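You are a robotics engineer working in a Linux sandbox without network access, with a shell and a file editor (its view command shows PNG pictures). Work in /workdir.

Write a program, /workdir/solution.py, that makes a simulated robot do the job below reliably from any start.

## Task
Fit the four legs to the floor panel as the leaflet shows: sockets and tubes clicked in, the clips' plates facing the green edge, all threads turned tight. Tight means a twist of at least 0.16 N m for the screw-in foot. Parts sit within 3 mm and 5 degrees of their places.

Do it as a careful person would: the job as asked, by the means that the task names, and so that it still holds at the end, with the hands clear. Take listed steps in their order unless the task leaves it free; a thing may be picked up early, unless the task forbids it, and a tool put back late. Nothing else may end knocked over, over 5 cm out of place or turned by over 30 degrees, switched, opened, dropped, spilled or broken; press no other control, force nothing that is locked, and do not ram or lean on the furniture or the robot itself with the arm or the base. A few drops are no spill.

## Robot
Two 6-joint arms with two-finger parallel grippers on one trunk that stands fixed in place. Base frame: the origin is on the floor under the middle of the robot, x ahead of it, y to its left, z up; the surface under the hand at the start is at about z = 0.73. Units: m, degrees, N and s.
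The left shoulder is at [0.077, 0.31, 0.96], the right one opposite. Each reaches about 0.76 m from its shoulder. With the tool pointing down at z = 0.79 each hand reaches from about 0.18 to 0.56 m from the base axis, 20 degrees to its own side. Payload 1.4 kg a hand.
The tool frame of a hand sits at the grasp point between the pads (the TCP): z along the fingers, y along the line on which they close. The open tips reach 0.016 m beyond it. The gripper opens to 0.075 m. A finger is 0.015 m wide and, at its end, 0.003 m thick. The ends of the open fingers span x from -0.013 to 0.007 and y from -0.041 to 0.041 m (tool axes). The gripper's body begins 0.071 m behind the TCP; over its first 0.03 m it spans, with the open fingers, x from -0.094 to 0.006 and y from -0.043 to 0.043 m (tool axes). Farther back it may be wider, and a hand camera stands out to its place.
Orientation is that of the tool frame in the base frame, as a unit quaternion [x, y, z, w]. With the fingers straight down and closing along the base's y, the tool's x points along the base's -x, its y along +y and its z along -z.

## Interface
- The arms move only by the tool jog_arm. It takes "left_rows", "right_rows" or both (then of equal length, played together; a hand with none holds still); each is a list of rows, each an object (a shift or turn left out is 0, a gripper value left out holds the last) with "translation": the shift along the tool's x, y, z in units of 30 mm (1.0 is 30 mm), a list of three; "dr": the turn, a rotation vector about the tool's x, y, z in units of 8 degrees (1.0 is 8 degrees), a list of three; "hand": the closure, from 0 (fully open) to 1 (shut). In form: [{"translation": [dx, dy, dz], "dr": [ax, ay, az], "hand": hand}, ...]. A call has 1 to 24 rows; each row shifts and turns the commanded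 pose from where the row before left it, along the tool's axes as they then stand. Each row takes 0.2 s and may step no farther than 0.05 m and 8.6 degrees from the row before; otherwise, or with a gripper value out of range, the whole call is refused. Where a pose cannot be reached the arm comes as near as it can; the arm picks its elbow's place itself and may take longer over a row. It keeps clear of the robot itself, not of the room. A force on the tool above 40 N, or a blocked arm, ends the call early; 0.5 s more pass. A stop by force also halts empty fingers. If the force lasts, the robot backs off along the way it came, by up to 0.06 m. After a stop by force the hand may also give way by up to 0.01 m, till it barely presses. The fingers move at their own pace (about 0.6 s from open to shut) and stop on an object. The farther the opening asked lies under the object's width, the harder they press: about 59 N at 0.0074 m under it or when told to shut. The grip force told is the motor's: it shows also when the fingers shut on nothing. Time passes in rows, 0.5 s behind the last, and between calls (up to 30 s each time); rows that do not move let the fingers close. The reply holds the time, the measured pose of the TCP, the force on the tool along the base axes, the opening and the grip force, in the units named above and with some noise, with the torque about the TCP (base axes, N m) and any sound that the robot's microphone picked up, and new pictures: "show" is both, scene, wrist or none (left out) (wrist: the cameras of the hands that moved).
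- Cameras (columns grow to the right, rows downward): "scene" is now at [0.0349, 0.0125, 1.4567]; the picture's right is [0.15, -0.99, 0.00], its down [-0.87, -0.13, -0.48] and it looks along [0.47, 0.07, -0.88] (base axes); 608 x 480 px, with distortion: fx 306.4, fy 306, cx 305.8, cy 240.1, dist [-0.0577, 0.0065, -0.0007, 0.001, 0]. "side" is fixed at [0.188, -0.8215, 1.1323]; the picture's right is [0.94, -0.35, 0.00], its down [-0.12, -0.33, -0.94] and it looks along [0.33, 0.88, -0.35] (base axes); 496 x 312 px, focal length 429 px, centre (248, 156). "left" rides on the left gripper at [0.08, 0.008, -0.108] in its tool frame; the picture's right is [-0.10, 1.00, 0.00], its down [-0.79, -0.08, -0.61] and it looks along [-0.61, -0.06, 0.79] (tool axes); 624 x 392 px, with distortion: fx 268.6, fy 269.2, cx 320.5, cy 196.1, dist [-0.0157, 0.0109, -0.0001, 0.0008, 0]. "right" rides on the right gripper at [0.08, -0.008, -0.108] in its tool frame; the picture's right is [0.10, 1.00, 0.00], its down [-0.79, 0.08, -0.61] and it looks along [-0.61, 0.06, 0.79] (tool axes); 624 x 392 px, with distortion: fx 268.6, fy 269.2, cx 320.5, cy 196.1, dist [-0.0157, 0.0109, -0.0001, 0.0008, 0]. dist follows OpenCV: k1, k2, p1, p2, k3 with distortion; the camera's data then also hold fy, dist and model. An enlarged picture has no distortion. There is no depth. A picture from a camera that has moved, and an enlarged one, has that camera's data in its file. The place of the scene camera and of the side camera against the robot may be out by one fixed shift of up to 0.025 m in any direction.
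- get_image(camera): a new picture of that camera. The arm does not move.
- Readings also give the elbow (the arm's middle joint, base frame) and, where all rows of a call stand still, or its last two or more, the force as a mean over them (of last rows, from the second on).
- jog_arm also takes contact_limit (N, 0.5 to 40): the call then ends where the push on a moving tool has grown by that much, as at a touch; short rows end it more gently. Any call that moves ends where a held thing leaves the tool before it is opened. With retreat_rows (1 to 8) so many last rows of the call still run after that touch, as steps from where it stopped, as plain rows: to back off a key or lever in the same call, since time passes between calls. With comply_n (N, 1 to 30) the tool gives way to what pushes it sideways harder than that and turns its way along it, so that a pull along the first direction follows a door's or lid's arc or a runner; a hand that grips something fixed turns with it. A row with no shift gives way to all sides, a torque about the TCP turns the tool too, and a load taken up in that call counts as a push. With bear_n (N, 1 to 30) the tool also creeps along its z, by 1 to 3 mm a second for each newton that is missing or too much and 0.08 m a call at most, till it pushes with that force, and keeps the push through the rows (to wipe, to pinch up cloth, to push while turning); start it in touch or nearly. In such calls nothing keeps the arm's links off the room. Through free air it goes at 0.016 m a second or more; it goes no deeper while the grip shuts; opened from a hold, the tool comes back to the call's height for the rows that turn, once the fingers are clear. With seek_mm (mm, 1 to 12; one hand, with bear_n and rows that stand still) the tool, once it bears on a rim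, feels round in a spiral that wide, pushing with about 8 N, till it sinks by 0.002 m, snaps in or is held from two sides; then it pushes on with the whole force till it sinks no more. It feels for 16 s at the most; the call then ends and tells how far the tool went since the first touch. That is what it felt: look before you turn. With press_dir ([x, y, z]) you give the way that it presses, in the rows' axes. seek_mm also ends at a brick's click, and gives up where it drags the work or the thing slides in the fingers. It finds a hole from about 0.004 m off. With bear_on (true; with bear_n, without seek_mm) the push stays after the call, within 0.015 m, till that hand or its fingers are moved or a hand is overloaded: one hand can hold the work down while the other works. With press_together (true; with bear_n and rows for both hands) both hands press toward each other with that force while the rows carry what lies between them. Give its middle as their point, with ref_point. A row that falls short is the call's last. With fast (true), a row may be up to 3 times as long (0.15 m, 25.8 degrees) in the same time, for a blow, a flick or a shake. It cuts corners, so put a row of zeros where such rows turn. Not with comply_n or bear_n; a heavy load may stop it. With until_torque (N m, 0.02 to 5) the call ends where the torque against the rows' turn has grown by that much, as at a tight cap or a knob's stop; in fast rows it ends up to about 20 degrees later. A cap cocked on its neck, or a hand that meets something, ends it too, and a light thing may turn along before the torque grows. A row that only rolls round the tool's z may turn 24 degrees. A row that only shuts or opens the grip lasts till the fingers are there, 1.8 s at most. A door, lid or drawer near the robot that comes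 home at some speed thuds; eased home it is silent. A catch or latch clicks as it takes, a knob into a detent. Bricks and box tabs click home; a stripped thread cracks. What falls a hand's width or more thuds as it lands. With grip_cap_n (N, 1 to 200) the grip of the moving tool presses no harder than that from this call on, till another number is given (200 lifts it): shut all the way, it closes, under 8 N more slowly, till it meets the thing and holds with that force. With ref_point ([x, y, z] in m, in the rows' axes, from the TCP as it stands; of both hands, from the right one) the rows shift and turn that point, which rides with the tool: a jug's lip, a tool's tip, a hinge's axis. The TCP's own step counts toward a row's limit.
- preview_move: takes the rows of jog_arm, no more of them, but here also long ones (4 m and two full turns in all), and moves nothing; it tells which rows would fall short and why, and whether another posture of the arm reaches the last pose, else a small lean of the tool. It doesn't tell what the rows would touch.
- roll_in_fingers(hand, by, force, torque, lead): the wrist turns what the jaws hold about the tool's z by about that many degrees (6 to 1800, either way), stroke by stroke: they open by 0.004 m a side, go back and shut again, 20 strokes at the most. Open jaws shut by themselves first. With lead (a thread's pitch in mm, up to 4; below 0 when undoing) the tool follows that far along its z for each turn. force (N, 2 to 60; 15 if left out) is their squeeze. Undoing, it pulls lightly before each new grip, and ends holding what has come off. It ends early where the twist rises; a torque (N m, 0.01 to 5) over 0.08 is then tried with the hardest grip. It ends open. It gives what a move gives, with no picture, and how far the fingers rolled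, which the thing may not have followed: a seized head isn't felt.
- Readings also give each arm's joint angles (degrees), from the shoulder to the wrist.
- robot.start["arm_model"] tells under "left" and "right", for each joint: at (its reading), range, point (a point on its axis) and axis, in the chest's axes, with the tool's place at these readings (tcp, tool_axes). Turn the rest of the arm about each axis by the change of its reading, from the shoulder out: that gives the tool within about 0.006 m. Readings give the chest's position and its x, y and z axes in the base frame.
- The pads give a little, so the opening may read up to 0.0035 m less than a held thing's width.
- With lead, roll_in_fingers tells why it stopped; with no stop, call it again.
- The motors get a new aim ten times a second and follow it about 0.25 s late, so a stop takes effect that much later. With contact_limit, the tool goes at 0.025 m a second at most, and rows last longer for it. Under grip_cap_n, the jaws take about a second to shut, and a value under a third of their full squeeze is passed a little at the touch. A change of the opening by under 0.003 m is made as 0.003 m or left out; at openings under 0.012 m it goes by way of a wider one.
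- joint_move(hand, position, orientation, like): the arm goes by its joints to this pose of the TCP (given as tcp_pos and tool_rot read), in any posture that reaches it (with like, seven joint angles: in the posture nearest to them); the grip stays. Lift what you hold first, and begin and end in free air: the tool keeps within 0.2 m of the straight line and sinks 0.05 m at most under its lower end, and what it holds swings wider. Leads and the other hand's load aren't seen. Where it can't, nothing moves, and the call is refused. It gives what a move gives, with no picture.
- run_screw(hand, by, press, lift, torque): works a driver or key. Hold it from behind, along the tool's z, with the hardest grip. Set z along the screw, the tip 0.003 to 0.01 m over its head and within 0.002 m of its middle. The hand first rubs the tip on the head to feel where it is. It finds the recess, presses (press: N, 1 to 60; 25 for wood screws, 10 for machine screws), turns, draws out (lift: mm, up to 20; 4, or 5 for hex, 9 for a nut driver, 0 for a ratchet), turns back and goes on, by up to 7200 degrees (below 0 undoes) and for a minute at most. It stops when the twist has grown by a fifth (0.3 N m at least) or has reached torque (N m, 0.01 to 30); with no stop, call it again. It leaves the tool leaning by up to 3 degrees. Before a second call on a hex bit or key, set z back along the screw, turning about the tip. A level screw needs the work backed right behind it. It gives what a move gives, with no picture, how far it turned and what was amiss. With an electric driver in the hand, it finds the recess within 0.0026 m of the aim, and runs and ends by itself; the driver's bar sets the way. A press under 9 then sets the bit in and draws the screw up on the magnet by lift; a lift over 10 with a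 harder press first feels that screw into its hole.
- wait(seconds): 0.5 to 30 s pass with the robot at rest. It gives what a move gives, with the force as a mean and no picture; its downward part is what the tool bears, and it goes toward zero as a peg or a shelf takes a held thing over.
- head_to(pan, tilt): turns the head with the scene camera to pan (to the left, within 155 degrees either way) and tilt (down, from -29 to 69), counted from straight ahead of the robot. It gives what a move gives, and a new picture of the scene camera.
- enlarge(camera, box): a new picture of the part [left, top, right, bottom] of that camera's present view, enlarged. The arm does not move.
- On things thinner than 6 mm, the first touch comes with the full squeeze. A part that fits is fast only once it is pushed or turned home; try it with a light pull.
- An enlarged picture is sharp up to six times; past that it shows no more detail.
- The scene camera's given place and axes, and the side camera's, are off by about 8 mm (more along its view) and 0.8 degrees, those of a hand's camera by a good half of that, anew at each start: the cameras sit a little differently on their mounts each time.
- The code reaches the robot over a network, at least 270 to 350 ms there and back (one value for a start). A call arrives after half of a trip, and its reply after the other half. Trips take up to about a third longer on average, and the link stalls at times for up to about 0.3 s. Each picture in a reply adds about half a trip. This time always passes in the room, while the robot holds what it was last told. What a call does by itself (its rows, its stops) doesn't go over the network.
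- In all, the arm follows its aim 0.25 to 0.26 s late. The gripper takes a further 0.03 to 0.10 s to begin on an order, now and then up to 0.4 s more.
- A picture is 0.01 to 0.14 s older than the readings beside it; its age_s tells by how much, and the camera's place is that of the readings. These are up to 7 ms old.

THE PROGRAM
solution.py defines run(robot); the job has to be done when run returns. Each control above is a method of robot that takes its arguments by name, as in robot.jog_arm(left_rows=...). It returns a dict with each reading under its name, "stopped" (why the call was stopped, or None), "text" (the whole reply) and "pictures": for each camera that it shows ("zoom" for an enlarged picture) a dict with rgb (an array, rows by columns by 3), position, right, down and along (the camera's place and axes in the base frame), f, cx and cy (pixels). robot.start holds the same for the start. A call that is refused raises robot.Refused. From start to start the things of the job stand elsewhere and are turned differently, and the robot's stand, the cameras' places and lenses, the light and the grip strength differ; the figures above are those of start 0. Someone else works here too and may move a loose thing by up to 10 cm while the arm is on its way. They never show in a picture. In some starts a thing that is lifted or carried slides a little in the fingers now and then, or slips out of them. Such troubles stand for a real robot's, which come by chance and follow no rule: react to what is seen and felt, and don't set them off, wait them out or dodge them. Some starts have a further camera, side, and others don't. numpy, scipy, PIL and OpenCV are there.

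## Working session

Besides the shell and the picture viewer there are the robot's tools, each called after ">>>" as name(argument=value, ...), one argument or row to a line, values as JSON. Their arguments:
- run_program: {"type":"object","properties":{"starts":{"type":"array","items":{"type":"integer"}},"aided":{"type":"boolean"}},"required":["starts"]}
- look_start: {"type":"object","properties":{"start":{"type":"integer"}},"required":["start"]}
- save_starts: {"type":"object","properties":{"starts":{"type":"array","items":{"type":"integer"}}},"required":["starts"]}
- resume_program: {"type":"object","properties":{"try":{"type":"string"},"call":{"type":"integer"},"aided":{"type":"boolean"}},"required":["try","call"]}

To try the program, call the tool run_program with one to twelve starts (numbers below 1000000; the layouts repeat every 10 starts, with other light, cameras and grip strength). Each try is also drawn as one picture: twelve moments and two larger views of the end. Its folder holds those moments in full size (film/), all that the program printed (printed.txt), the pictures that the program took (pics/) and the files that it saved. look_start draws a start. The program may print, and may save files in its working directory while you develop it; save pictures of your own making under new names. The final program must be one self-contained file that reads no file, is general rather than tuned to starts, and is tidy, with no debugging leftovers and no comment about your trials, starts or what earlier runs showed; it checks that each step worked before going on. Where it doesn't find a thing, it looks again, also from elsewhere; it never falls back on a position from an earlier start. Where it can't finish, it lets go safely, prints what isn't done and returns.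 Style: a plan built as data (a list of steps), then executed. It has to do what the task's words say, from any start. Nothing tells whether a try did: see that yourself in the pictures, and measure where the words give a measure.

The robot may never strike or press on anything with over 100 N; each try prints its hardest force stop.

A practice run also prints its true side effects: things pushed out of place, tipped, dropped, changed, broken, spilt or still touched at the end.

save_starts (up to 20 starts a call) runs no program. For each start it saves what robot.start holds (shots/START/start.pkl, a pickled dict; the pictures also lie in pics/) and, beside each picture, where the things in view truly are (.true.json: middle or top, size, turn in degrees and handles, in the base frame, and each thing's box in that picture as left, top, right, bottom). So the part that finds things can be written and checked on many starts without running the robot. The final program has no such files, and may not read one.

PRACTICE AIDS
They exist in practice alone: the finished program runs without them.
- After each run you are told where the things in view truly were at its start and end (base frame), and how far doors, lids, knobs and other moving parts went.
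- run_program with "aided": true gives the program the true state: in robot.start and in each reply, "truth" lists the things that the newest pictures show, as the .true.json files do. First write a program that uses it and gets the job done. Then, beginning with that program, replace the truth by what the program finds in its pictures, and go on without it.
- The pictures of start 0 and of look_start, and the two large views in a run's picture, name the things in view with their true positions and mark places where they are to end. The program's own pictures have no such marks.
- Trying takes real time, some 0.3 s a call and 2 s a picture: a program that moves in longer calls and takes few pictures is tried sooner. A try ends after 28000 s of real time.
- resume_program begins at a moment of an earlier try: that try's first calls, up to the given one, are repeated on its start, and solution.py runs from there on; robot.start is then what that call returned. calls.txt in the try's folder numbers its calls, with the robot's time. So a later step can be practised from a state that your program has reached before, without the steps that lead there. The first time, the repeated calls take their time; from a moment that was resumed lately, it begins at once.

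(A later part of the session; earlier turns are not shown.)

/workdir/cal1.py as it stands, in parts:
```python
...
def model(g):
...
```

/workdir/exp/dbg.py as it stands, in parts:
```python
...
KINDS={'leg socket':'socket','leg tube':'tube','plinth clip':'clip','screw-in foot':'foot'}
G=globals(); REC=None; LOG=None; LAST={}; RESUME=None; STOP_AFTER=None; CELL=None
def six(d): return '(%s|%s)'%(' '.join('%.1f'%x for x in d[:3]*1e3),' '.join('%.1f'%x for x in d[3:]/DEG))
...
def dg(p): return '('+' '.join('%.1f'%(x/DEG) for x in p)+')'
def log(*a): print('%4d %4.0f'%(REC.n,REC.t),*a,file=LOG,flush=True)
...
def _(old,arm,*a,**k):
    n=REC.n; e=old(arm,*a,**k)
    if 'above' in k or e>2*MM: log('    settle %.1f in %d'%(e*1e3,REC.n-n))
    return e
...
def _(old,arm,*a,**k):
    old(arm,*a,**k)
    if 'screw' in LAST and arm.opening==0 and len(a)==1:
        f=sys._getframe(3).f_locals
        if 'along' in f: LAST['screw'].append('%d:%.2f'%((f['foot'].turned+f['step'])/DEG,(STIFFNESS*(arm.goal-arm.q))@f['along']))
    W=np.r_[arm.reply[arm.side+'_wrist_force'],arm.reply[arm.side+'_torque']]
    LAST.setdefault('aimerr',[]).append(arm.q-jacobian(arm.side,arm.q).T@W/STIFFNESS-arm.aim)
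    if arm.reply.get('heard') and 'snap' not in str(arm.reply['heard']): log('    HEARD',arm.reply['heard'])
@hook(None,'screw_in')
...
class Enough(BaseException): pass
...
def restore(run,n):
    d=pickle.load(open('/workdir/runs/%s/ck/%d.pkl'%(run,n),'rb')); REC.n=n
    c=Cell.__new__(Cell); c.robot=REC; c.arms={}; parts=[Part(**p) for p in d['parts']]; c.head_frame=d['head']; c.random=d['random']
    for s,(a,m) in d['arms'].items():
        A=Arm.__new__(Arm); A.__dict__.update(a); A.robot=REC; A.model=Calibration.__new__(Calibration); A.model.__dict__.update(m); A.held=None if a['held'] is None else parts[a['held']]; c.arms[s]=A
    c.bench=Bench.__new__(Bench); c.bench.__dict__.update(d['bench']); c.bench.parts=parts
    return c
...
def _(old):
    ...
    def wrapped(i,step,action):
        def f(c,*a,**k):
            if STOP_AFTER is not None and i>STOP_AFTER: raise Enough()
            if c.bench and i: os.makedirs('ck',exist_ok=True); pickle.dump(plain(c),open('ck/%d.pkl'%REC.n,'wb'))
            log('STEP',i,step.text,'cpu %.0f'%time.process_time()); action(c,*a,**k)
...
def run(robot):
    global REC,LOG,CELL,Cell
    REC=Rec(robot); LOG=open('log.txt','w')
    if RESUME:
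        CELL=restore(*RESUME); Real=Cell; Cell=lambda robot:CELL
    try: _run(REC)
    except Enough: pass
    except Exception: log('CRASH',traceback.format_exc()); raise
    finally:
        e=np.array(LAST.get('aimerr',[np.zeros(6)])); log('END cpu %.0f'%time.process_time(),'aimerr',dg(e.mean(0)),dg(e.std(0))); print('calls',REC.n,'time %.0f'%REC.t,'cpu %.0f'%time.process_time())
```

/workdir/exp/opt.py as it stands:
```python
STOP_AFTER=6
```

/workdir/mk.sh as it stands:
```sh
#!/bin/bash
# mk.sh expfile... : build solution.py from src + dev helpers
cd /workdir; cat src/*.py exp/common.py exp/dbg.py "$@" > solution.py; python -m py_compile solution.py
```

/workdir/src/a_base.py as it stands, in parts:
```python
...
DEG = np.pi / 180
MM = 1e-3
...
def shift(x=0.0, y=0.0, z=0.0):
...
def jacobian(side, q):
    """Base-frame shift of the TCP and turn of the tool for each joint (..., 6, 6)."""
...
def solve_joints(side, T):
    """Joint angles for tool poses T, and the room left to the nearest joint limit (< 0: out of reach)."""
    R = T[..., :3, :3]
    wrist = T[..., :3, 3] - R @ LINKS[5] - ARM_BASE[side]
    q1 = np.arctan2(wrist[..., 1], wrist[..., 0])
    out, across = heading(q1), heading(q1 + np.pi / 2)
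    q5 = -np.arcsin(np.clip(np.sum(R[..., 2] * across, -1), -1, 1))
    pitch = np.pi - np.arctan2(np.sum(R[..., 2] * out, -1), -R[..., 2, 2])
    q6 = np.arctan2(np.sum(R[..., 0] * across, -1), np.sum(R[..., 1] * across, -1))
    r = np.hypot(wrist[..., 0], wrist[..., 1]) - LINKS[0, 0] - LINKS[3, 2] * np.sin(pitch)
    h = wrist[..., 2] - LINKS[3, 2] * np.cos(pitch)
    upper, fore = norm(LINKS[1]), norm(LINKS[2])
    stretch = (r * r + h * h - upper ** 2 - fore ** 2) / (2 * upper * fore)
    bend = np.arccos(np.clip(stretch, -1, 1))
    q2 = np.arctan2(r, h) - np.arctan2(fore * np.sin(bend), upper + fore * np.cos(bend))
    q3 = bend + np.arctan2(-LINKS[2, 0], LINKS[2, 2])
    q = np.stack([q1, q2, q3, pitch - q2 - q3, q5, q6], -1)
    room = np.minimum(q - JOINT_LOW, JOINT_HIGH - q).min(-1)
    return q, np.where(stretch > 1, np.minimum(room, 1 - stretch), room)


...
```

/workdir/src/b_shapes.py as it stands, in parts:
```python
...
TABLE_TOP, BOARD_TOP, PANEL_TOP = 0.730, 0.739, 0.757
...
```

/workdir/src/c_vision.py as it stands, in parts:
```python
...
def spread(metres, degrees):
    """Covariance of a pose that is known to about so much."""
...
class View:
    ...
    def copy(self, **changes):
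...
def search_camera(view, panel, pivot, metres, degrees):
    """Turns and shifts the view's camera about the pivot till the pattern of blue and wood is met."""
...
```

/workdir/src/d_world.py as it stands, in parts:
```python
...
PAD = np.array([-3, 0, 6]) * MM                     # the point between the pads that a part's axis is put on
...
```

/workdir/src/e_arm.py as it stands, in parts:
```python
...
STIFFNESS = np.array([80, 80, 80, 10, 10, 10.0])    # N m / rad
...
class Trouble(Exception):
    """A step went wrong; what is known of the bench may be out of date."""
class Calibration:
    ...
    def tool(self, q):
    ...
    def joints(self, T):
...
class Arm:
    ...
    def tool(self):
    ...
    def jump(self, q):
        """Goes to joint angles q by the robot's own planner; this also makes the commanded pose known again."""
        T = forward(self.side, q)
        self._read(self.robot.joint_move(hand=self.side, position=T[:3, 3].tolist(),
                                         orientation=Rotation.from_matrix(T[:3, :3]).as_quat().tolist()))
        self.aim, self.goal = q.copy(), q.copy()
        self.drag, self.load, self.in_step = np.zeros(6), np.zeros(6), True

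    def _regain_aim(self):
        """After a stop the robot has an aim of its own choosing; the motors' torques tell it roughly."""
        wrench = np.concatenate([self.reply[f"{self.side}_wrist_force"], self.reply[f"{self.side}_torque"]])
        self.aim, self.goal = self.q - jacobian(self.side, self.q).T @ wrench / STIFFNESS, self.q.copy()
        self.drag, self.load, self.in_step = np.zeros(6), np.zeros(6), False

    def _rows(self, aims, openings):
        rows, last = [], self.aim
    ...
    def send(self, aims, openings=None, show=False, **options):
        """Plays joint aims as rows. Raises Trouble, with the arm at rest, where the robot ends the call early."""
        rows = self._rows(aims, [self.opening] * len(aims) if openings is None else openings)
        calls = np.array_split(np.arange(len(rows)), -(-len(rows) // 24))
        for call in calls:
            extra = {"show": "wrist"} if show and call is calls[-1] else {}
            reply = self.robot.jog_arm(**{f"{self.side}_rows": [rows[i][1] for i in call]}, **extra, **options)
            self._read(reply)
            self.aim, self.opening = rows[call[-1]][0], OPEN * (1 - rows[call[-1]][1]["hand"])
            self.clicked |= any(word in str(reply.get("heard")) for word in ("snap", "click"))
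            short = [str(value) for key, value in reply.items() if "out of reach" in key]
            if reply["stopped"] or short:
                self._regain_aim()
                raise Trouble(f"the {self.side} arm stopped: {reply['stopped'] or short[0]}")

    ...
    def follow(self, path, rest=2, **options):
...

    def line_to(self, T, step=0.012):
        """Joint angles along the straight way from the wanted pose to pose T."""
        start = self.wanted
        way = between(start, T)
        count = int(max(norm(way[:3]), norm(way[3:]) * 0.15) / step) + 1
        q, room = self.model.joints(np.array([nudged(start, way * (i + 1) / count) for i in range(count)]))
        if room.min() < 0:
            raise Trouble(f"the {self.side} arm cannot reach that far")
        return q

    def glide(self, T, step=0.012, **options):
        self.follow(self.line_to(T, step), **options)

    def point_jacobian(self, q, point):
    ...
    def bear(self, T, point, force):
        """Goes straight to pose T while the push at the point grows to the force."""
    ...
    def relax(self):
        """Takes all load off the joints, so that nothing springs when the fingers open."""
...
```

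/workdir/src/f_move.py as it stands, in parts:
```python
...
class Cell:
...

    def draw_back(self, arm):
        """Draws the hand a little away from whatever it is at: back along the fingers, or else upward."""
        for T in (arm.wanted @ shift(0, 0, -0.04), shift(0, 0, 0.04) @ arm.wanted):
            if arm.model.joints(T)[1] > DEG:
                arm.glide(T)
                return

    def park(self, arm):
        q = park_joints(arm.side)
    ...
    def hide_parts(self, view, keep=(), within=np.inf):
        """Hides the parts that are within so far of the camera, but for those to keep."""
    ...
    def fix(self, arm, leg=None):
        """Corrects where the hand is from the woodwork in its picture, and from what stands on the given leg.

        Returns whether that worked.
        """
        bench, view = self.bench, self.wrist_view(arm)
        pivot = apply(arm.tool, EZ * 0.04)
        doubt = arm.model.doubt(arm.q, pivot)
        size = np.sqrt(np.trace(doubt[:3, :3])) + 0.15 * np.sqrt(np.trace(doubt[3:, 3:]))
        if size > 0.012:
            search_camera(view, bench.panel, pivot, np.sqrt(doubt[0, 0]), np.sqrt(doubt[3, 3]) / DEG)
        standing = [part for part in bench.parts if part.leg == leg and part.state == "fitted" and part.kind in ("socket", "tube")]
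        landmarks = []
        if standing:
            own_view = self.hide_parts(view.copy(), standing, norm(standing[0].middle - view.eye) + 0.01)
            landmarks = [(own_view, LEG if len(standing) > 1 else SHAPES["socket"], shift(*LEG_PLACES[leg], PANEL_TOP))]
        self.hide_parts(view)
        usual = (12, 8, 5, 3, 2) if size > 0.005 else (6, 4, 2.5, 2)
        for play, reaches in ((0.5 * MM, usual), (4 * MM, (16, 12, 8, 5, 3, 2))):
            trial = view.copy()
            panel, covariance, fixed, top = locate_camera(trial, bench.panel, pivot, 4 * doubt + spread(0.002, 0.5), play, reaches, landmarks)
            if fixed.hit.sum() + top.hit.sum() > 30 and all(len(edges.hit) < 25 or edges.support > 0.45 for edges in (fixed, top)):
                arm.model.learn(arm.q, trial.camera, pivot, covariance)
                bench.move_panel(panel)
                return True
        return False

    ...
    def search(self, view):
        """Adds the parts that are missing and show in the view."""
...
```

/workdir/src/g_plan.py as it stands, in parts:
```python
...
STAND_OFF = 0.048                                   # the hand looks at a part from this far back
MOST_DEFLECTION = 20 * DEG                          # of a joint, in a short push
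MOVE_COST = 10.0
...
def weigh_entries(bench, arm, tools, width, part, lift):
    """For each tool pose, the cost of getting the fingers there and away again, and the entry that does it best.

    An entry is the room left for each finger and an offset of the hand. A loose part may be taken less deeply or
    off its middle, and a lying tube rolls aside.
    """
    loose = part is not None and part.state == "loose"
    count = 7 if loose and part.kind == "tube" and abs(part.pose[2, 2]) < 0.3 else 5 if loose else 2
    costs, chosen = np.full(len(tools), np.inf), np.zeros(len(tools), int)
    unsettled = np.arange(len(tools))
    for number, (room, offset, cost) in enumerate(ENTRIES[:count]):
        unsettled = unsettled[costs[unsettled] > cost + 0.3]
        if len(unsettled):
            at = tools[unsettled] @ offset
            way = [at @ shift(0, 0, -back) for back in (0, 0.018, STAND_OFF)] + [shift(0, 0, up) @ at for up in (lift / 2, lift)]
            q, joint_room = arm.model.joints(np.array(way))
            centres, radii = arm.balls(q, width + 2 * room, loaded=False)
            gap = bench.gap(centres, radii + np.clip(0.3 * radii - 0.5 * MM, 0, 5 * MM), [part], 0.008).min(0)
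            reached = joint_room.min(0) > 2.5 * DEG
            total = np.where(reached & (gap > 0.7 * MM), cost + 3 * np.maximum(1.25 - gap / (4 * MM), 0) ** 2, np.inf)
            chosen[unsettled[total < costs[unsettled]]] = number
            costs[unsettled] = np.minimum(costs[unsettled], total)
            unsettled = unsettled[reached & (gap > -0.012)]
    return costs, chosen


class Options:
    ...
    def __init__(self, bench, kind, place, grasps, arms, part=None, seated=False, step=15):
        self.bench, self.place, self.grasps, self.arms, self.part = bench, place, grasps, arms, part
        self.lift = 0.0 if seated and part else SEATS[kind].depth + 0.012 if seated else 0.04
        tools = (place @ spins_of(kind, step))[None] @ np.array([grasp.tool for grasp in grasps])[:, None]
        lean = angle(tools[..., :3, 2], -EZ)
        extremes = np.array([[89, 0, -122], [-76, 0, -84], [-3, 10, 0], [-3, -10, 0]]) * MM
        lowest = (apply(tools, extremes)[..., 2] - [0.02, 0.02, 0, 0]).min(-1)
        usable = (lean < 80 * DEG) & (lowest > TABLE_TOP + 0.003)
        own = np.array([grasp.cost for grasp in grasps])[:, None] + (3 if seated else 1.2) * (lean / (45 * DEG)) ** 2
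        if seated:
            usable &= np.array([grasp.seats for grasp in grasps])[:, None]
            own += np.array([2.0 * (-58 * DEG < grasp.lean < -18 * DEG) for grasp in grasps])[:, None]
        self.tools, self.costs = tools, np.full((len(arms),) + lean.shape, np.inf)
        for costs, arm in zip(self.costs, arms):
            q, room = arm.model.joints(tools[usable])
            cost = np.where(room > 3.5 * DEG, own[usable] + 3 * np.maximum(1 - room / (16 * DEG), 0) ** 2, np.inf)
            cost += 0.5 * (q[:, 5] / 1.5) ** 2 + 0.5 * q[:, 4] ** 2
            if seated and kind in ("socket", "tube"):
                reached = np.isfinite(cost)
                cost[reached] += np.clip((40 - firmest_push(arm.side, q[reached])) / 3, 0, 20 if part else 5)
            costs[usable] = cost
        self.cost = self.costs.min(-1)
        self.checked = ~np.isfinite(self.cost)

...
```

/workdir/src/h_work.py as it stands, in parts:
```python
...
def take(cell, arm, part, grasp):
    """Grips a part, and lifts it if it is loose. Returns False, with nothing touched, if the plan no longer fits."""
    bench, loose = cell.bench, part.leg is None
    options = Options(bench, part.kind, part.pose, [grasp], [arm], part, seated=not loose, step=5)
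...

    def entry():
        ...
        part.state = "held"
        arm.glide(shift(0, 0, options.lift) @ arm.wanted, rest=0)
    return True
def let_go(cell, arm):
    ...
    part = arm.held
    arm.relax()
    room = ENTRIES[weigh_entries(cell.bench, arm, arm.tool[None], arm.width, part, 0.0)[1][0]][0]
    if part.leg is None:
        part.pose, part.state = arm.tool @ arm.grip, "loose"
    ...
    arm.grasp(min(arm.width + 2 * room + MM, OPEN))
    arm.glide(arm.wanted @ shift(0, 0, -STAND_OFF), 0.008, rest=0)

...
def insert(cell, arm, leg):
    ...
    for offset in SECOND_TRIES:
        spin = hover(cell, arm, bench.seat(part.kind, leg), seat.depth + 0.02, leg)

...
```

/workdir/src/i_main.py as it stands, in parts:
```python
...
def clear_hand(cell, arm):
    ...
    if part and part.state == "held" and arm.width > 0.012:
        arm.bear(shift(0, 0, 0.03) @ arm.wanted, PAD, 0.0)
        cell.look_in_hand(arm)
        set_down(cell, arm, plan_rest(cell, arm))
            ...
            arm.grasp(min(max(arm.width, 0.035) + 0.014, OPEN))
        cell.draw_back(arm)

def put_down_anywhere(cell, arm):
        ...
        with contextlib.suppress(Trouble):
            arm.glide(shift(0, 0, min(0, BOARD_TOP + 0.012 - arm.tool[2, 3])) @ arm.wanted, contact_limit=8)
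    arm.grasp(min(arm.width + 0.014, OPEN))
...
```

```bash
cd /workdir; export OMP_NUM_THREADS=1 OPENBLAS_NUM_THREADS=1
cat > ed.py <<'E'
import glob
def rep(f,old,new,count=1):
    p=glob.glob('/workdir/src/%s_*.py'%f)[0] if len(f)==1 else '/workdir/'+f
    s=open(p).read()
    assert s.count(old)>=1,('NOT FOUND',f,old)
    assert count is None or s.count(old)==count,('COUNT',s.count(old),f,old)
    open(p,'w').write(s.replace(old,new))
E
cat > t.py <<'E'
from ed import rep
rep('a','''    return q, np.where(stretch > 1, np.minimum(room, 1 - stretch), room)
''','''    return q, np.minimum(room, (upper + fore - np.hypot(r, h)) / fore)
''')
rep('a','''    stretch = (r * r + h * h - upper ** 2 - fore ** 2) / (2 * upper * fore)
    bend = np.arccos(np.clip(stretch, -1, 1))
''','''    bend = np.arccos(np.clip((r * r + h * h - upper ** 2 - fore ** 2) / (2 * upper * fore), -1, 1))
''')
rep('a','and the room left to the nearest joint limit (< 0: out of reach)','and the room left to a joint\'s end or the arm\'s full stretch (< 0: none)')
rep('e','''    def _regain_aim(self):
        """After a stop the robot has an aim of its own choosing; the motors' torques tell it roughly."""
        wrench = np.concatenate([self.reply[f"{self.side}_wrist_force"], self.reply[f"{self.side}_torque"]])
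        self.aim, self.goal = self.q - jacobian(self.side, self.q).T @ wrench / STIFFNESS, self.q.copy()
        self.drag, self.load, self.in_step = np.zeros(6), np.zeros(6), False

''','')
rep('e','''        self.aim, self.goal = q.copy(), q.copy()
        self.drag, self.load, self.in_step = np.zeros(6), np.zeros(6), True
''','''        self._rest_at(q, in_step=True)

    def _rest_at(self, q, in_step):
        self.aim, self.goal = q.copy(), q.copy()
        self.drag, self.load, self.in_step = np.zeros(6), np.zeros(6), in_step
''')
rep('e','self._regain_aim()','self._rest_at(self.q, in_step=False)')
rep('e','''    def line_to(self, T, step=0.012):
        """Joint angles along the straight way from the wanted pose to pose T."""''','''    def line_to(self, T, step=0.012, partly=False):
        """Joint angles along the straight way from the wanted pose to pose T, or partly: as far as it can be gone."""''')
rep('e','''        if room.min() < 0:
            raise Trouble(f"the {self.side} arm cannot reach that far")
        return q

    def glide(self, T, step=0.012, **options):
        self.follow(self.line_to(T, step), **options)
''','''        if partly:
            return np.concatenate([[self.goal], q[:np.append(room > 0, False).argmin()]])
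        if room.min() < 0:
            raise Trouble(f"the {self.side} arm cannot reach that far")
        return q

    def glide(self, T, step=0.012, partly=False, **options):
        self.follow(self.line_to(T, step, partly), **options)

    def rise(self, height, **options):
        """Goes straight up, as far as it can."""
        self.glide(shift(0, 0, height) @ self.wanted, partly=True, **options)

    def draw_back(self, distance, **options):
        """Draws the hand back along its fingers, as far as it can."""
        self.glide(self.wanted @ shift(0, 0, -distance), 0.008, partly=True, **options)
''')
rep('f','''    def draw_back(self, arm):
        """Draws the hand a little away from whatever it is at: back along the fingers, or else upward."""
        for T in (arm.wanted @ shift(0, 0, -0.04), shift(0, 0, 0.04) @ arm.wanted):
            if arm.model.joints(T)[1] > DEG:
                arm.glide(T)
                return

''','')
rep('f','''        if size > 0.012:
            search_camera(view, bench.panel, pivot, np.sqrt(doubt[0, 0]), np.sqrt(doubt[3, 3]) / DEG)
''','')
rep('f','''        self.hide_parts(view)
        usual = (12, 8, 5, 3, 2) if size > 0.005 else (6, 4, 2.5, 2)
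        for play, reaches in ((0.5 * MM, usual), (4 * MM, (16, 12, 8, 5, 3, 2))):
            trial = view.copy()
''','''        self.hide_parts(view)
        near, wide = (8, 5, 3, 2), (16, 12, 8, 5, 3, 2)
        for far_off, play, reaches in ((size > 0.012, 0.5 * MM, wide if size > 0.005 else near), (False, 4 * MM, wide), (True, 4 * MM, wide)):
            trial = view.copy()
            if far_off:
                doubt = doubt + spread(0.007, 1)
                search_camera(trial, bench.panel, pivot, np.sqrt(doubt[0, 0]), np.sqrt(doubt[3, 3]) / DEG)
''')
rep('g','''            reached = joint_room.min(0) > 2.5 * DEG
            total = np.where(reached & (gap > 0.7 * MM), cost + 3 * np.maximum(1.25 - gap / (4 * MM), 0) ** 2, np.inf)
''','''            joint_room = joint_room.min(0)
            reached = joint_room > 2 * DEG
            cramped = np.maximum(1.25 - gap / (4 * MM), 0) ** 2 + np.maximum(1.25 - joint_room / (8 * DEG), 0) ** 2
            total = np.where(reached & (gap > 0.7 * MM), cost + 3 * cramped, np.inf)
''')
rep('g','SEATS[kind].depth + 0.012 if seated','SEATS[kind].depth + HOVER if seated')
rep('g','''MOST_DEFLECTION =''','''HOVER = 0.018                                       # and at a leg with the part this far above it
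MOST_DEFLECTION =''')
rep('h','seat.depth + 0.02, leg)','seat.depth + HOVER, leg)')
rep('h','arm.glide(shift(0, 0, options.lift) @ arm.wanted, rest=0)','arm.rise(options.lift, rest=0)')
rep('h','arm.glide(arm.wanted @ shift(0, 0, -STAND_OFF), 0.008, rest=0)','arm.draw_back(STAND_OFF, rest=0)')
rep('i','''        arm.bear(shift(0, 0, 0.03) @ arm.wanted, PAD, 0.0)
''','''        arm.relax()
        arm.rise(max(0.9 - arm.tool[2, 3], 0))
''')
rep('i','cell.draw_back(arm)','arm.draw_back(STAND_OFF)',2)
rep('i','''arm.glide(shift(0, 0, min(0, BOARD_TOP + 0.012 - arm.tool[2, 3])) @ arm.wanted, contact_limit=8)''','arm.rise(min(0, BOARD_TOP + 0.012 - arm.tool[2, 3]), contact_limit=8)')
rep('exp/dbg.py','''    W=np.r_[arm.reply[arm.side+'_wrist_force'],arm.reply[arm.side+'_torque']]
    LAST.setdefault('aimerr',[]).append(arm.q-jacobian(arm.side,arm.q).T@W/STIFFNESS-arm.aim)
''','')
rep('exp/dbg.py','''e=np.array(LAST.get('aimerr',[np.zeros(6)])); log('END cpu %.0f'%time.process_time(),'aimerr',dg(e.mean(0)),dg(e.std(0)));''','''log('END cpu %.0f'%time.process_time());''')
rep('exp/dbg.py','''log('    settle %.1f in %d'%(e*1e3,REC.n-n))''','''log('    settle %.1f in %d'%(e*1e3,REC.n-n),'q3 %.0f'%(arm.q[2]/DEG))''')
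E
python t.py; (python pl.py 01234 > v/p1.txt &  python pl.py 56789 > v/p2.txt; wait); cat v/p1.txt v/p2.txt | cut -c1-200
```

```text
load 0.4 {'socket': 80, 'tube': 258, 'foot': 162, 'clip': 149}
    s 12:L20/30 | 11:L20/15 | 11:L20/15 | 10:L20/-10
    t 15:R48/35 | 23:L77/-60 | 18:R48/55 | 22:R62/70
    c 13:L17/32 | 25:L15/10@t0>L17/32
    f 13:L9/35 ~L40:80 | 14:L14/20 ~L25:120 | 11:R9/25 ~L5:120 | 15:R9/45 ~L0:120
0 (True, 15) 2s
    s 12:R20/20 | 12:L20/25 | 12:L20/30 | 10:L20/0
    t 23:R77/70 | 26:R48/-55@t0>L77/30 | 25:R62/70 | 34:R20/130@t90>L77/45
    c 14:L17/32 | 24:L15/10@t0>L17/32
    f 12:R9/25 ~R35:120 | 15:R9/45 ~L35:90 | 10:R9/0 ~R0:120 | 11:R9/20 ~L0:120
1 (True, 17) 4s
    s 18:R20/35 | 12:L20/30 | 11:L20/20 | 10:L20/0
    t 21:R77/70 | 19:L85/45 | 21:R62/70 | 37:R62/-90@t90>R48/50
    c 17:L17/46 | 30:L17/40@t0>L17/32
    f 14:R9/45 ~R45:60 | 13:L9/35 ~L40:90 | 11:R9/15 ~R10:120 | 19:L14/20 ~L0:120
2 (True, 16) 3s
    s 12:L20/30 | 11:L20/15 | 10:L20/5 | 10:L20/-5
    t 20:R62/60 | 20:L62/60 | 25:R62/-60 | 25:R34/-50@t0>L77/5
    c 15:L17/40 | 23:L15/0@t0>L17/32
    f 13:L9/35 ~L40:80 | 14:L9/40 ~L25:120 | 11:R9/15 ~L5:120 | 15:R9/45 ~L0:120
3 (True, 16) 4s
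    s 12:L20/30 | 10:L20/10 | 10:L20/5 | 11:L20/-15
    t 11:R77/25 | 27:R34/-50@t0>L77/15 | 28:R62/70 | 41:L62/130@t90>L77/45
    c 13:L17/32 | 14:L17/32
    f 11:R9/25 ~R30:120 | 11:L9/15 ~L10:120 | 10:R9/0 ~R0:120 | 30:R-16/-140@t93>R9/55 ~L0:120
4 (True, 17) 7s
load 0.5 {'socket': 80, 'tube': 258, 'foot': 162, 'clip': 149}
    s 14:L20/35 | 10:L20/15 | 11:L20/15 | 10:L20/0
    t 22:R77/70 | 29:R48/-60@t0>L77/15 | 33:R62/100@t90>L77/-35 | 31:R20/100@t90>L77/-35
    c 13:L17/32 | 16:L17/-22
    f 11:R9/20 ~R20:120 | 14:R9/45 ~L15:115 | 10:R9/0 ~R0:120 | 16:R9/-40 ~L0:120
5 (True, 17) 5s
    s 12:L20/30 | 11:L20/15 | 10:L20/5 | 13:L20/35
    t 20:R48/60 | 25:R48/-55@t0>L77/20 | 25:R48/-50 | 35:R62/130@t90>L62/-35
    c 23:L17/40 | 25:L17/22@t0>L17/32
    f 14:R9/40 ~L40:80 | 19:R9/70 ~L25:120 | 18:R9/-40 ~L5:120 | 29:R-16/-130@t93>R9/50 ~L0:120
6 (True, 18) 6s
    s 12:R20/30 | 12:L20/30 | 15:L20/35 | 10:L20/5
    t 11:R77/20 | 20:R77/50 | 32:R77/90@t90>R62/60 | 30:R34/130@t90>L77/45
    c 16:L17/46 | 30:L17/40@t0>L17/32
    f 11:R9/25 ~R25:115 | 13:R9/40 ~L40:80 | 10:R9/0 ~R0:120 | 12:R9/25 ~L5:120
7 (True, 17) 3s
    s 12:R20/30 | 11:L20/25 | 11:L20/20 | 13:L20/35
    t 23:L77/70 | 19:L48/60 | 21:R77/-40 | 26:R85/70
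    c 13:L17/32 | 26:L17/32@t0>L17/32
    f 12:R9/30 ~R35:105 | 16:R9/50 ~L35:110 | 11:R9/10 ~R0:120 | 29:R-16/-130@t93>R9/50 ~L0:120
8 (True, 16) 3s
    s 11:L20/25 | 10:L20/10 | 11:L20/-5 | 11:L20/20
    t 22:R77/70 | 25:R62/70 | 30:R34/70@t0>R77/5 | 27:L62/-100@t90>L77/45
    c 13:L17/32 | 24:L15/0@t0>L17/32
    f 12:R9/30 ~L35:110 | 12:L9/30 ~L10:120 | 10:R9/5 ~L0:120 | 14:R9/40 ~L0:120
9 (True, 17) 4s
```

```bash
cd /workdir; cat > t.py <<'E'
from ed import rep
rep('exp/dbg.py','''            if STOP_AFTER is not None and i>STOP_AFTER: raise Enough()
''','''            if STOP_AFTER is not None and i>STOP_AFTER or sum(s.failures for s in plan)>=MOST_TROUBLES: raise Enough()
''')
rep('exp/dbg.py','STOP_AFTER=None;','STOP_AFTER=None; MOST_TROUBLES=99;')
E
python t.py; echo "MOST_TROUBLES=3" > exp/opt.py; ./mk.sh exp/opt.py
```

```text
(no output)
```

>>> run_program(
  starts=[4,0,2,7],
  aided=true,
)

```text
start 4: the program ran to its end; ended at 652 s after 335 calls; force stops 0; side effects: none; picture: runs/017_start4/film.png
truly, at the start (base frame, m): plinth clip middle [0.579, 0.376, 0.748], turned -3.0 degrees; plinth clip middle [0.609, 0.092, 0.748], turned -115.0 degrees; leg socket middle [0.28, 0.289, 0.758], turned 148.0 degrees; leg tube middle [0.439, -0.163, 0.786], turned -69.0 degrees; screw-in foot middle [0.564, -0.216, 0.758], turned 175.0 degrees; leg socket middle [0.504, 0.279, 0.757], turned -49.0 degrees; leg tube middle [0.439, -0.229, 0.755], turned -177.0 degrees; screw-in foot middle [0.301, -0.326, 0.758], turned -169.0 degrees; leg socket middle [0.386, 0.253, 0.758], turned -159.0 degrees; leg tube middle [0.541, -0.152, 0.755], turned 160.0 degrees; screw-in foot middle [0.244, -0.101, 0.758], turned -155.0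 degrees; leg socket middle [0.386, 0.496, 0.757], turned -66.0 degrees; leg tube middle [0.604, -0.025, 0.755], turned -155.0 degrees; screw-in foot middle [0.489, -0.447, 0.749], turned 24.0 degrees; unit floor panel middle [0.426, 0.06, 0.748], turned -90.0 degrees; leg kit board middle [0.425, 0.06, 0.747], turned -90.0 degrees
truly, at the end (base frame, m): plinth clip middle [0.579, 0.376, 0.748], turned -3.0 degrees; plinth clip middle [0.507, 0.279, 0.748], turned -98.0 degrees; leg socket middle [0.36, 0.16, 0.765], turned 105.0 degrees; leg tube middle [0.51, -0.04, 0.809], turned -60.0 degrees; screw-in foot middle [0.564, -0.216, 0.758], turned 175.0 degrees; leg socket middle [0.36, -0.04, 0.765], turned -89.0 degrees; leg tube middle [0.36, -0.04, 0.809], turned -44.0 degrees; screw-in foot middle [0.301, -0.326, 0.758], turned -169.0 degrees; leg socket middle [0.51, -0.04, 0.765], turned -128.0 degrees; leg tube middle [0.51, 0.16, 0.809], turned -29.0 degrees; screw-in foot middle [0.244, -0.101, 0.758], turned -155.0 degrees; leg socket middle [0.51, 0.16, 0.765], turned -116.0 degrees; leg tube middle [0.604, -0.025, 0.755], turned -155.0 degrees; screw-in foot middle [0.489, -0.447, 0.749], turned 24.0 degrees
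truly, parts that move: way bar (green end pushed in: it drives in; red: o slides from -5 (shut) to 5 (open) mm: 5 at the start, 5 to 5 on the way, 5 at the end; electric cross screwdriver shaft turns from 0 (shut) to 360 (open) degrees: -0 at the start, -0 to -0 on the way, -0 at the end
While trying to click in the tube of leg 4: the left arm stopped: stopped in row 18 (left hand): the held thing left the tool; the commanded pose is now the measured one.
While trying to click in the tube of leg 4: no tube can be brought to leg 4.
While trying to click in the tube of leg 4: no tube can be brought to leg 4.
Not done: click in the tube of leg 4; slide a clip onto leg 3, its plate toward the green edge; slide a clip onto leg 4, its plate toward the green edge; screw in the foot of leg 1 till it is tight; screw in the foot of leg 2 till it is tight; screw in the foot of leg 3 till it is tight; screw in the foot of leg 4 till it is tight; park the hands and inspect the work.
calls 335 time 648 cpu 55

start 0: the program ran to its end; ended at 1132 s after 626 calls; force stops 0; side effects: none; picture: runs/017_start0/film.png
truly, at the start (base frame, m): plinth clip middle [0.548, 0.525, 0.748], turned -30.0 degrees; plinth clip middle [0.54, 0.411, 0.748], turned 80.0 degrees; leg socket middle [0.313, 0.47, 0.758], turned 45.0 degrees; leg tube middle [0.311, -0.254, 0.755], turned 59.0 degrees; screw-in foot middle [0.607, -0.288, 0.758], turned 6.0 degrees; leg socket middle [0.443, 0.547, 0.757], turned 16.0 degrees; leg tube middle [0.47, -0.36, 0.753], turned -77.0 degrees; screw-in foot middle [0.481, -0.151, 0.76], turned 19.0 degrees; leg socket middle [0.552, 0.335, 0.757], turned 29.0 degrees; leg tube middle [0.474, -0.223, 0.786], turned 79.0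 degrees; screw-in foot middle [0.615, -0.158, 0.758], turned -42.0 degrees; leg socket middle [0.424, 0.312, 0.758], turned -166.0 degrees; leg tube middle [0.311, -0.006, 0.755], turned 15.0 degrees; screw-in foot middle [0.292, -0.107, 0.758], turned -24.0 degrees; leg kit board middle [0.475, 0.11, 0.747], turned -90.0 degrees; unit floor panel middle [0.476, 0.11, 0.748], turned -90.0 degrees
truly, at the end (base frame, m): plinth clip middle [0.403, 0.011, 0.792], turned -95.0 degrees; plinth clip middle [0.467, 0.108, 0.766], turned -45.0 degrees; leg socket middle [0.41, 0.21, 0.765], turned -43.0 degrees; leg tube middle [0.41, 0.01, 0.809], turned 143.0 degrees; screw-in foot middle [0.607, -0.288, 0.758], turned 6.0 degrees; leg socket middle [0.56, 0.21, 0.765], turned -29.0 degrees; leg tube middle [0.41, 0.21, 0.809], turned -82.0 degrees; screw-in foot middle [0.482, -0.151, 0.759], turned 19.0 degrees; leg socket middle [0.41, 0.01, 0.765], turned -15.0 degrees; leg tube middle [0.56, 0.01, 0.809], turned 119.0 degrees; screw-in foot middle [0.615, -0.158, 0.758], turned -42.0 degrees; leg socket middle [0.56, 0.01, 0.765], turned 175.0 degrees; leg tube middle [0.56, 0.21, 0.809], turned 139.0 degrees; screw-in foot middle [0.425, 0.37, 0.772], turned 63.0 degrees
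truly, parts that move: way bar (green end pushed in: it drives in; red: o slides from -5 (shut) to 5 (open) mm: 5 at the start, 5 to 5 on the way, 5 at the end
While trying to slide a clip onto leg 4, its plate toward the green edge: a clip is no longer where it was.
While trying to slide a clip onto leg 4, its plate toward the green edge: no clip can be brought to leg 4.
While trying to slide a clip onto leg 4, its plate toward the green edge: no clip has got to leg 4.
Not done: slide a clip onto leg 3, its plate toward the green edge; slide a clip onto leg 4, its plate toward the green edge; screw in the foot of leg 1 till it is tight; screw in the foot of leg 2 till it is tight; screw in the foot of leg 3 till it is tight; screw in the foot of leg 4 till it is tight; park the hands and inspect the work.
calls 626 time 1126 cpu 147

start 2: the program ran to its end; ended at 763 s after 414 calls; force stops 0; side effects: none; picture: runs/017_start2/film.png
truly, at the start (base frame, m): plinth clip middle [0.636, 0.397, 0.748], turned -3.0 degrees; plinth clip middle [0.707, 0.329, 0.748], turned -3.0 degrees; leg socket middle [0.499, 0.461, 0.758], turned 10.0 degrees; leg tube middle [0.359, 0.122, 0.755], turned 16.0 degrees; screw-in foot middle [0.344, -0.122, 0.758], turned -130.0 degrees; leg socket middle [0.426, 0.249, 0.758], turned -1.0 degrees; leg tube middle [0.661, -0.291, 0.755], turned 2.0 degrees; screw-in foot middle [0.494, -0.411, 0.749], turned 35.0 degrees; leg socket middle [0.345, 0.416, 0.757], turned -127.0 degrees; leg tube middle [0.381, -0.301, 0.755], turned 94.0 degrees; screw-in foot middle [0.617, -0.356, 0.762], turned -72.0 degrees; leg socket middle [0.528, 0.252, 0.758], turned 107.0 degrees; leg tube middle [0.397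, -0.349, 0.755], turned 88.0 degrees; screw-in foot middle [0.53, -0.172, 0.76], turned 162.0 degrees; leg kit board middle [0.525, 0.06, 0.747], turned -90.0 degrees; unit floor panel middle [0.526, 0.06, 0.748], turned -90.0 degrees
truly, at the end (base frame, m): plinth clip middle [0.636, 0.397, 0.748], turned -3.0 degrees; plinth clip middle [0.707, 0.329, 0.748], turned -3.0 degrees; leg socket middle [0.46, -0.04, 0.765], turned -65.0 degrees; leg tube middle [0.61, 0.16, 0.809], turned -121.0 degrees; screw-in foot middle [0.344, -0.122, 0.758], turned -130.0 degrees; leg socket middle [0.61, -0.04, 0.765], turned -24.0 degrees; leg tube middle [0.46, -0.04, 0.809], turned 126.0 degrees; screw-in foot middle [0.494, -0.411, 0.749], turned 35.0 degrees; leg socket middle [0.46, 0.16, 0.765], turned -155.0 degrees; leg tube middle [0.633, -0.001, 0.804], turned -161.0 degrees; screw-in foot middle [0.62, -0.358, 0.76], turned -74.0 degrees; leg socket middle [0.61, 0.16, 0.765], turned 156.0 degrees; leg tube middle [0.61, -0.04, 0.809], turned 141.0 degrees; screw-in foot middle [0.531, -0.172, 0.759], turned 162.0 degrees
While trying to click in the tube of leg 1: the hand's camera cannot make out the panel.
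While trying to click in the tube of leg 4: the left arm cannot reach that far.
While trying to click in the tube of leg 4: the left arm cannot reach that far.
Not done: click in the tube of leg 4; slide a clip onto leg 3, its plate toward the green edge; slide a clip onto leg 4, its plate toward the green edge; screw in the foot of leg 1 till it is tight; screw in the foot of leg 2 till it is tight; screw in the foot of leg 3 till it is tight; screw in the foot of leg 4 till it is tight; park the hands and inspect the work.
calls 414 time 756 cpu 93

start 7: the program ran to its end; ended at 817 s after 422 calls; force stops 0; side effects: none; picture: runs/017_start7/film.png
truly, at the start (base frame, m): plinth clip middle [0.567, 0.32, 0.748], turned -86.0 degrees; plinth clip middle [0.658, 0.147, 0.748], turned -27.0 degrees; leg socket middle [0.317, 0.218, 0.758], turned -122.0 degrees; leg tube middle [0.634, -0.482, 0.755], turned -13.0 degrees; screw-in foot middle [0.564, -0.534, 0.758], turned 8.0 degrees; leg socket middle [0.299, 0.309, 0.757], turned 167.0 degrees; leg tube middle [0.354, -0.451, 0.755], turned -160.0 degrees; screw-in foot middle [0.31, -0.306, 0.758], turned 108.0 degrees; leg socket middle [0.548, 0.167, 0.757], turned -18.0 degrees; leg tube middle [0.428, -0.534, 0.755], turned -52.0 degrees; screw-in foot middle [0.607, -0.336, 0.758], turned -65.0 degrees; leg socket middle [0.448, 0.34, 0.757], turned -21.0 degrees; leg tube middle [0.478, -0.416, 0.786], turned 105.0 degrees; screw-in foot middle [0.308, -0.388, 0.758], turned -16.0 degrees; leg kit board middle [0.475, -0.09, 0.747], turned -90.0 degrees; unit floor panel middle [0.476, -0.09, 0.748], turned -90.0 degrees
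truly, at the end (base frame, m): plinth clip middle [0.403, -0.19, 0.792], turned -90.0 degrees; plinth clip middle [0.657, 0.14, 0.748], turned -25.0 degrees; leg socket middle [0.56, -0.19, 0.765], turned 178.0 degrees; leg tube middle [0.41, 0.01, 0.809], turned 174.0 degrees; screw-in foot middle [0.564, -0.534, 0.758], turned 8.0 degrees; leg socket middle [0.41, 0.01, 0.765], turned 127.0 degrees; leg tube middle [0.56, 0.01, 0.809], turned -92.0 degrees; screw-in foot middle [0.31, -0.306, 0.758], turned 108.0 degrees; leg socket middle [0.41, -0.19, 0.765], turned -76.0 degrees; leg tube middle [0.41, -0.19, 0.809], turned 147.0 degrees; screw-in foot middle [0.607, -0.336, 0.758], turned -65.0 degrees; leg socket middle [0.56, 0.01, 0.765], turned -61.0 degrees; leg tube middle [0.56, -0.19, 0.809], turned 135.0 degrees; screw-in foot middle [0.308, -0.388, 0.758], turned -16.0 degrees
truly, parts that move: way bar (green end pushed in: it drives in; red: o slides from -5 (shut) to 5 (open) mm: 5 at the start, 5 to 5 on the way, 5 at the end
While trying to slide a clip onto leg 4, its plate toward the green edge: the fingers have not shut on the clip as they should.
While trying to slide a clip onto leg 4, its plate toward the green edge: the fingers have not shut on the clip as they should.
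While trying to slide a clip onto leg 4, its plate toward the green edge: the fingers have not shut on the clip as they should.
Not done: slide a clip onto leg 4, its plate toward the green edge; screw in the foot of leg 1 till it is tight; screw in the foot of leg 2 till it is tight; screw in the foot of leg 3 till it is tight; screw in the foot of leg 4 till it is tight; park the hands and inspect the work.
calls 422 time 810 cpu 39
```

```bash
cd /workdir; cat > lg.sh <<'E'
#!/bin/bash
# lg.sh run [from to] : with a range, everything; else only the notable lines
f=/workdir/runs/$1/log.txt
if [ -n "$2" ]; then awk -v a=$2 -v b=$3 '$1>=a && $1<=b' $f | sed -E 's/ sd \([^)]*\)//; s/  +/ /g' | cut -c1-190
else python3 - $f <<'P'
import sys,re
for l in open(sys.argv[1]):
    keep=re.search('STEP|TROUBLE|FAILED|REPLAN|HEARD|take|False|CRASH|twists|strokes|END|missing {.+}|pressed|^[A-Z ] *[A-Za-z]',l) and 'missing {}' not in l
    m=re.search(r'ERR\(([^)]*)\)',l)
    if m and max(abs(float(x)) for x in m.group(1).split())>4: keep=True
    m=re.search(r'settle ([0-9.]+)',l)
    if m and float(m.group(1))>3: keep=True
    m=re.search(r'bear 4 off \(\S+ \S+ (\S+)\)',l)
    if m and float(m.group(1))>3.5: keep=True
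    m=re.search(r'hand \w+ x(\d+) sup ([0-9.]+)',l)
    if m and (int(m.group(1))>1 or float(m.group(2))<.7): keep=True
    if keep:
        l=re.sub(r' sd \([^)]*\)','',l.rstrip()); l=re.sub(r'STEP (\d+) .* cpu',r'STEP \1 cpu',l); print(re.sub('  +',' ',l)[:230])
P
fi
E
chmod +x lg.sh; for s in 4 2; do echo == $s; ./lg.sh 017_start$s; done
```

```text
== 4
 0 0 STEP 0 cpu 1
 21 60 STEP 1 cpu 13
 21 60 take socket (-38.6 193.4 758.1) t26 left h20 lean 30
 48 104 pressed socket to 20 clicked True firmest 40
 51 109 STEP 2 cpu 14
 51 109 take socket (-38.3 437.5 756.7) t0 left h20 lean 10
 74 149 pressed socket to 23 clicked True firmest 62
 77 154 STEP 3 cpu 14
 77 154 take socket (80.4 220.1 756.7) t0 left h20 lean 5
 95 183 pressed socket to 12 clicked True firmest 64
 98 189 STEP 4 cpu 14
 98 189 take socket (-145.3 230.0 758.0) t26 left h20 lean -15
 120 228 pressed socket to 23 clicked True firmest 43
 123 233 STEP 5 cpu 15
 123 233 STEP 6 cpu 17
 123 233 take tube (13.8 -223.2 786.8) t0 right h77 lean 20
 154 288 pressed tube to 23 clicked True firmest 56
 157 294 STEP 7 cpu 18
 157 294 take tube (115.5 -212.2 755.4) t90 right h34 lean -50
 164 308 settle 3.6 in 1 q3 89
 177 333 take tube (-114.9 -119.3 802.4) t0 left h77 lean 15
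 206 387 pressed tube to 26 clicked True firmest 62
 209 392 STEP 8 cpu 20
 209 392 take tube (14.8 -289.4 755.2) t91 right h62 lean -60
 233 440 bear 4 off (2.5 2.5 17.8) turn 3.4 F [-4.9, -3.2, 10.4]
 255 474 pressed tube to 23 clicked False firmest 23
 258 480 take tube (-64.9 -99.6 808.5) t0 right h77 lean 0
 270 503 pressed tube to 23 clicked True firmest 74
 273 508 STEP 9 cpu 22
 273 508 take tube (179.2 -85.0 755.3) t90 right h62 lean 90
 276 518 REPLAN
 276 518 take clip (183.3 32.2 748.3) t1 left h17 lean 32
 289 556 TROUBLE Trouble('the left arm stopped: stopped in row 18 (left hand): the held thing left the tool; the commanded pose is now the measured one') send < follow < travel < travel_to < hover < set_down < carry_out < bring < 
 303 570 STEP 9 cpu 33
 303 570 take tube (179.2 -84.9 755.4) t90 right h48 lean 90
 306 593 REPLAN
 306 593 TROUBLE Trouble('no tube can be brought to leg 4') plan_next < bring < click_in < f < execute
 319 609 STEP 9 cpu 44
 319 609 take tube (179.2 -84.9 755.4) t90 right h48 lean 90
 322 632 REPLAN
 322 632 TROUBLE Trouble('no tube can be brought to leg 4') plan_next < bring < click_in < f < execute
 335 648 TROUBLE Enough() f < execute < run
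 335 648 END cpu 55
== 2
 0 0 STEP 0 cpu 0
 21 59 STEP 1 cpu 12
 21 59 take socket (-98.9 189.1 758.1) t26 right h20 lean 35
 46 112 pressed socket to 11 clicked True firmest 35
 49 117 STEP 2 cpu 12
 49 117 take socket (3.6 192.4 758.1) t26 left h20 lean 30
 75 167 pressed socket to 12 clicked True firmest 45
 78 173 STEP 3 cpu 13
 78 173 take socket (-25.2 402.0 757.5) t6 left h20 lean 20
 101 213 pressed socket to 20 clicked True firmest 55
 104 219 STEP 4 cpu 13
 104 219 take socket (-179.7 357.1 756.6) t0 left h20 lean 0
 133 268 pressed socket to 23 clicked True firmest 70
 136 273 STEP 5 cpu 14
 136 273 STEP 6 cpu 14
 136 273 take tube (-146.1 -360.7 757.8) t91 right h77 lean 70
 149 302 fix r FAILED x3 0.88/15 0.00/0 surprise (-4.9 0.6 1.9|0.7 0.4 0.7) panel (1.5 0.0) 0.1
 156 311 fix r FAILED x3 0.91/30 0.00/0 surprise (-4.2 2.4 -0.8|0.5 0.1 0.8) panel (0.2 -0.6) -0.1
 156 311 TROUBLE Trouble("the hand's camera cannot make out the panel") insert < carry_out < bring < click_in < f < execute
 180 346 missing {'tube': 1}
 193 363 missing {'tube': 1}
 206 375 missing {'tube': 1}
 206 375 STEP 6 cpu 35
 206 375 take tube (-129.4 -407.8 756.0) t89 right h62 lean 70
 233 437 pressed tube to 19 clicked True firmest 33
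 236 442 STEP 7 cpu 36
 236 442 take tube (-167.1 61.4 755.3) t90 left h85 lean 45
 241 460 REPLAN
 241 460 take tube (-163.2 62.3 751.8) t90 left h85 lean 50
 266 503 bear 4 off (0.9 0.3 18.3) turn 1.6 F [-4.0, -0.9, 10.9]
 282 529 pressed tube to 18 clicked True firmest 43
 285 535 STEP 8 cpu 37
 285 535 take tube (135.8 -351.3 755.3) t90 right h62 lean -90
 305 581 take tube (-131.1 -403.0 755.4) t90 right h77 lean 50
 331 631 pressed tube to 18 clicked True firmest 47
 334 636 STEP 9 cpu 39
 337 650 missing {'tube': 1}
 337 650 TROUBLE Trouble('the left arm cannot reach that far') travel_to < look_down < sweep < bring < click_in < f < execute
 349 667 missing {'tube': 1}
 362 682 missing {'tube': 1}
 375 695 missing {'tube': 1}
 375 695 STEP 9 cpu 67
 376 712 missing {'tube': 1}
 376 712 TROUBLE Trouble('the left arm cannot reach that far') travel_to < look_down < sweep < bring < click_in < f < execute
 388 728 missing {'tube': 1}
 401 744 missing {'tube': 1}
 414 756 missing {'tube': 1}
 414 756 TROUBLE Enough() f < execute < run
 414 756 END cpu 93
```

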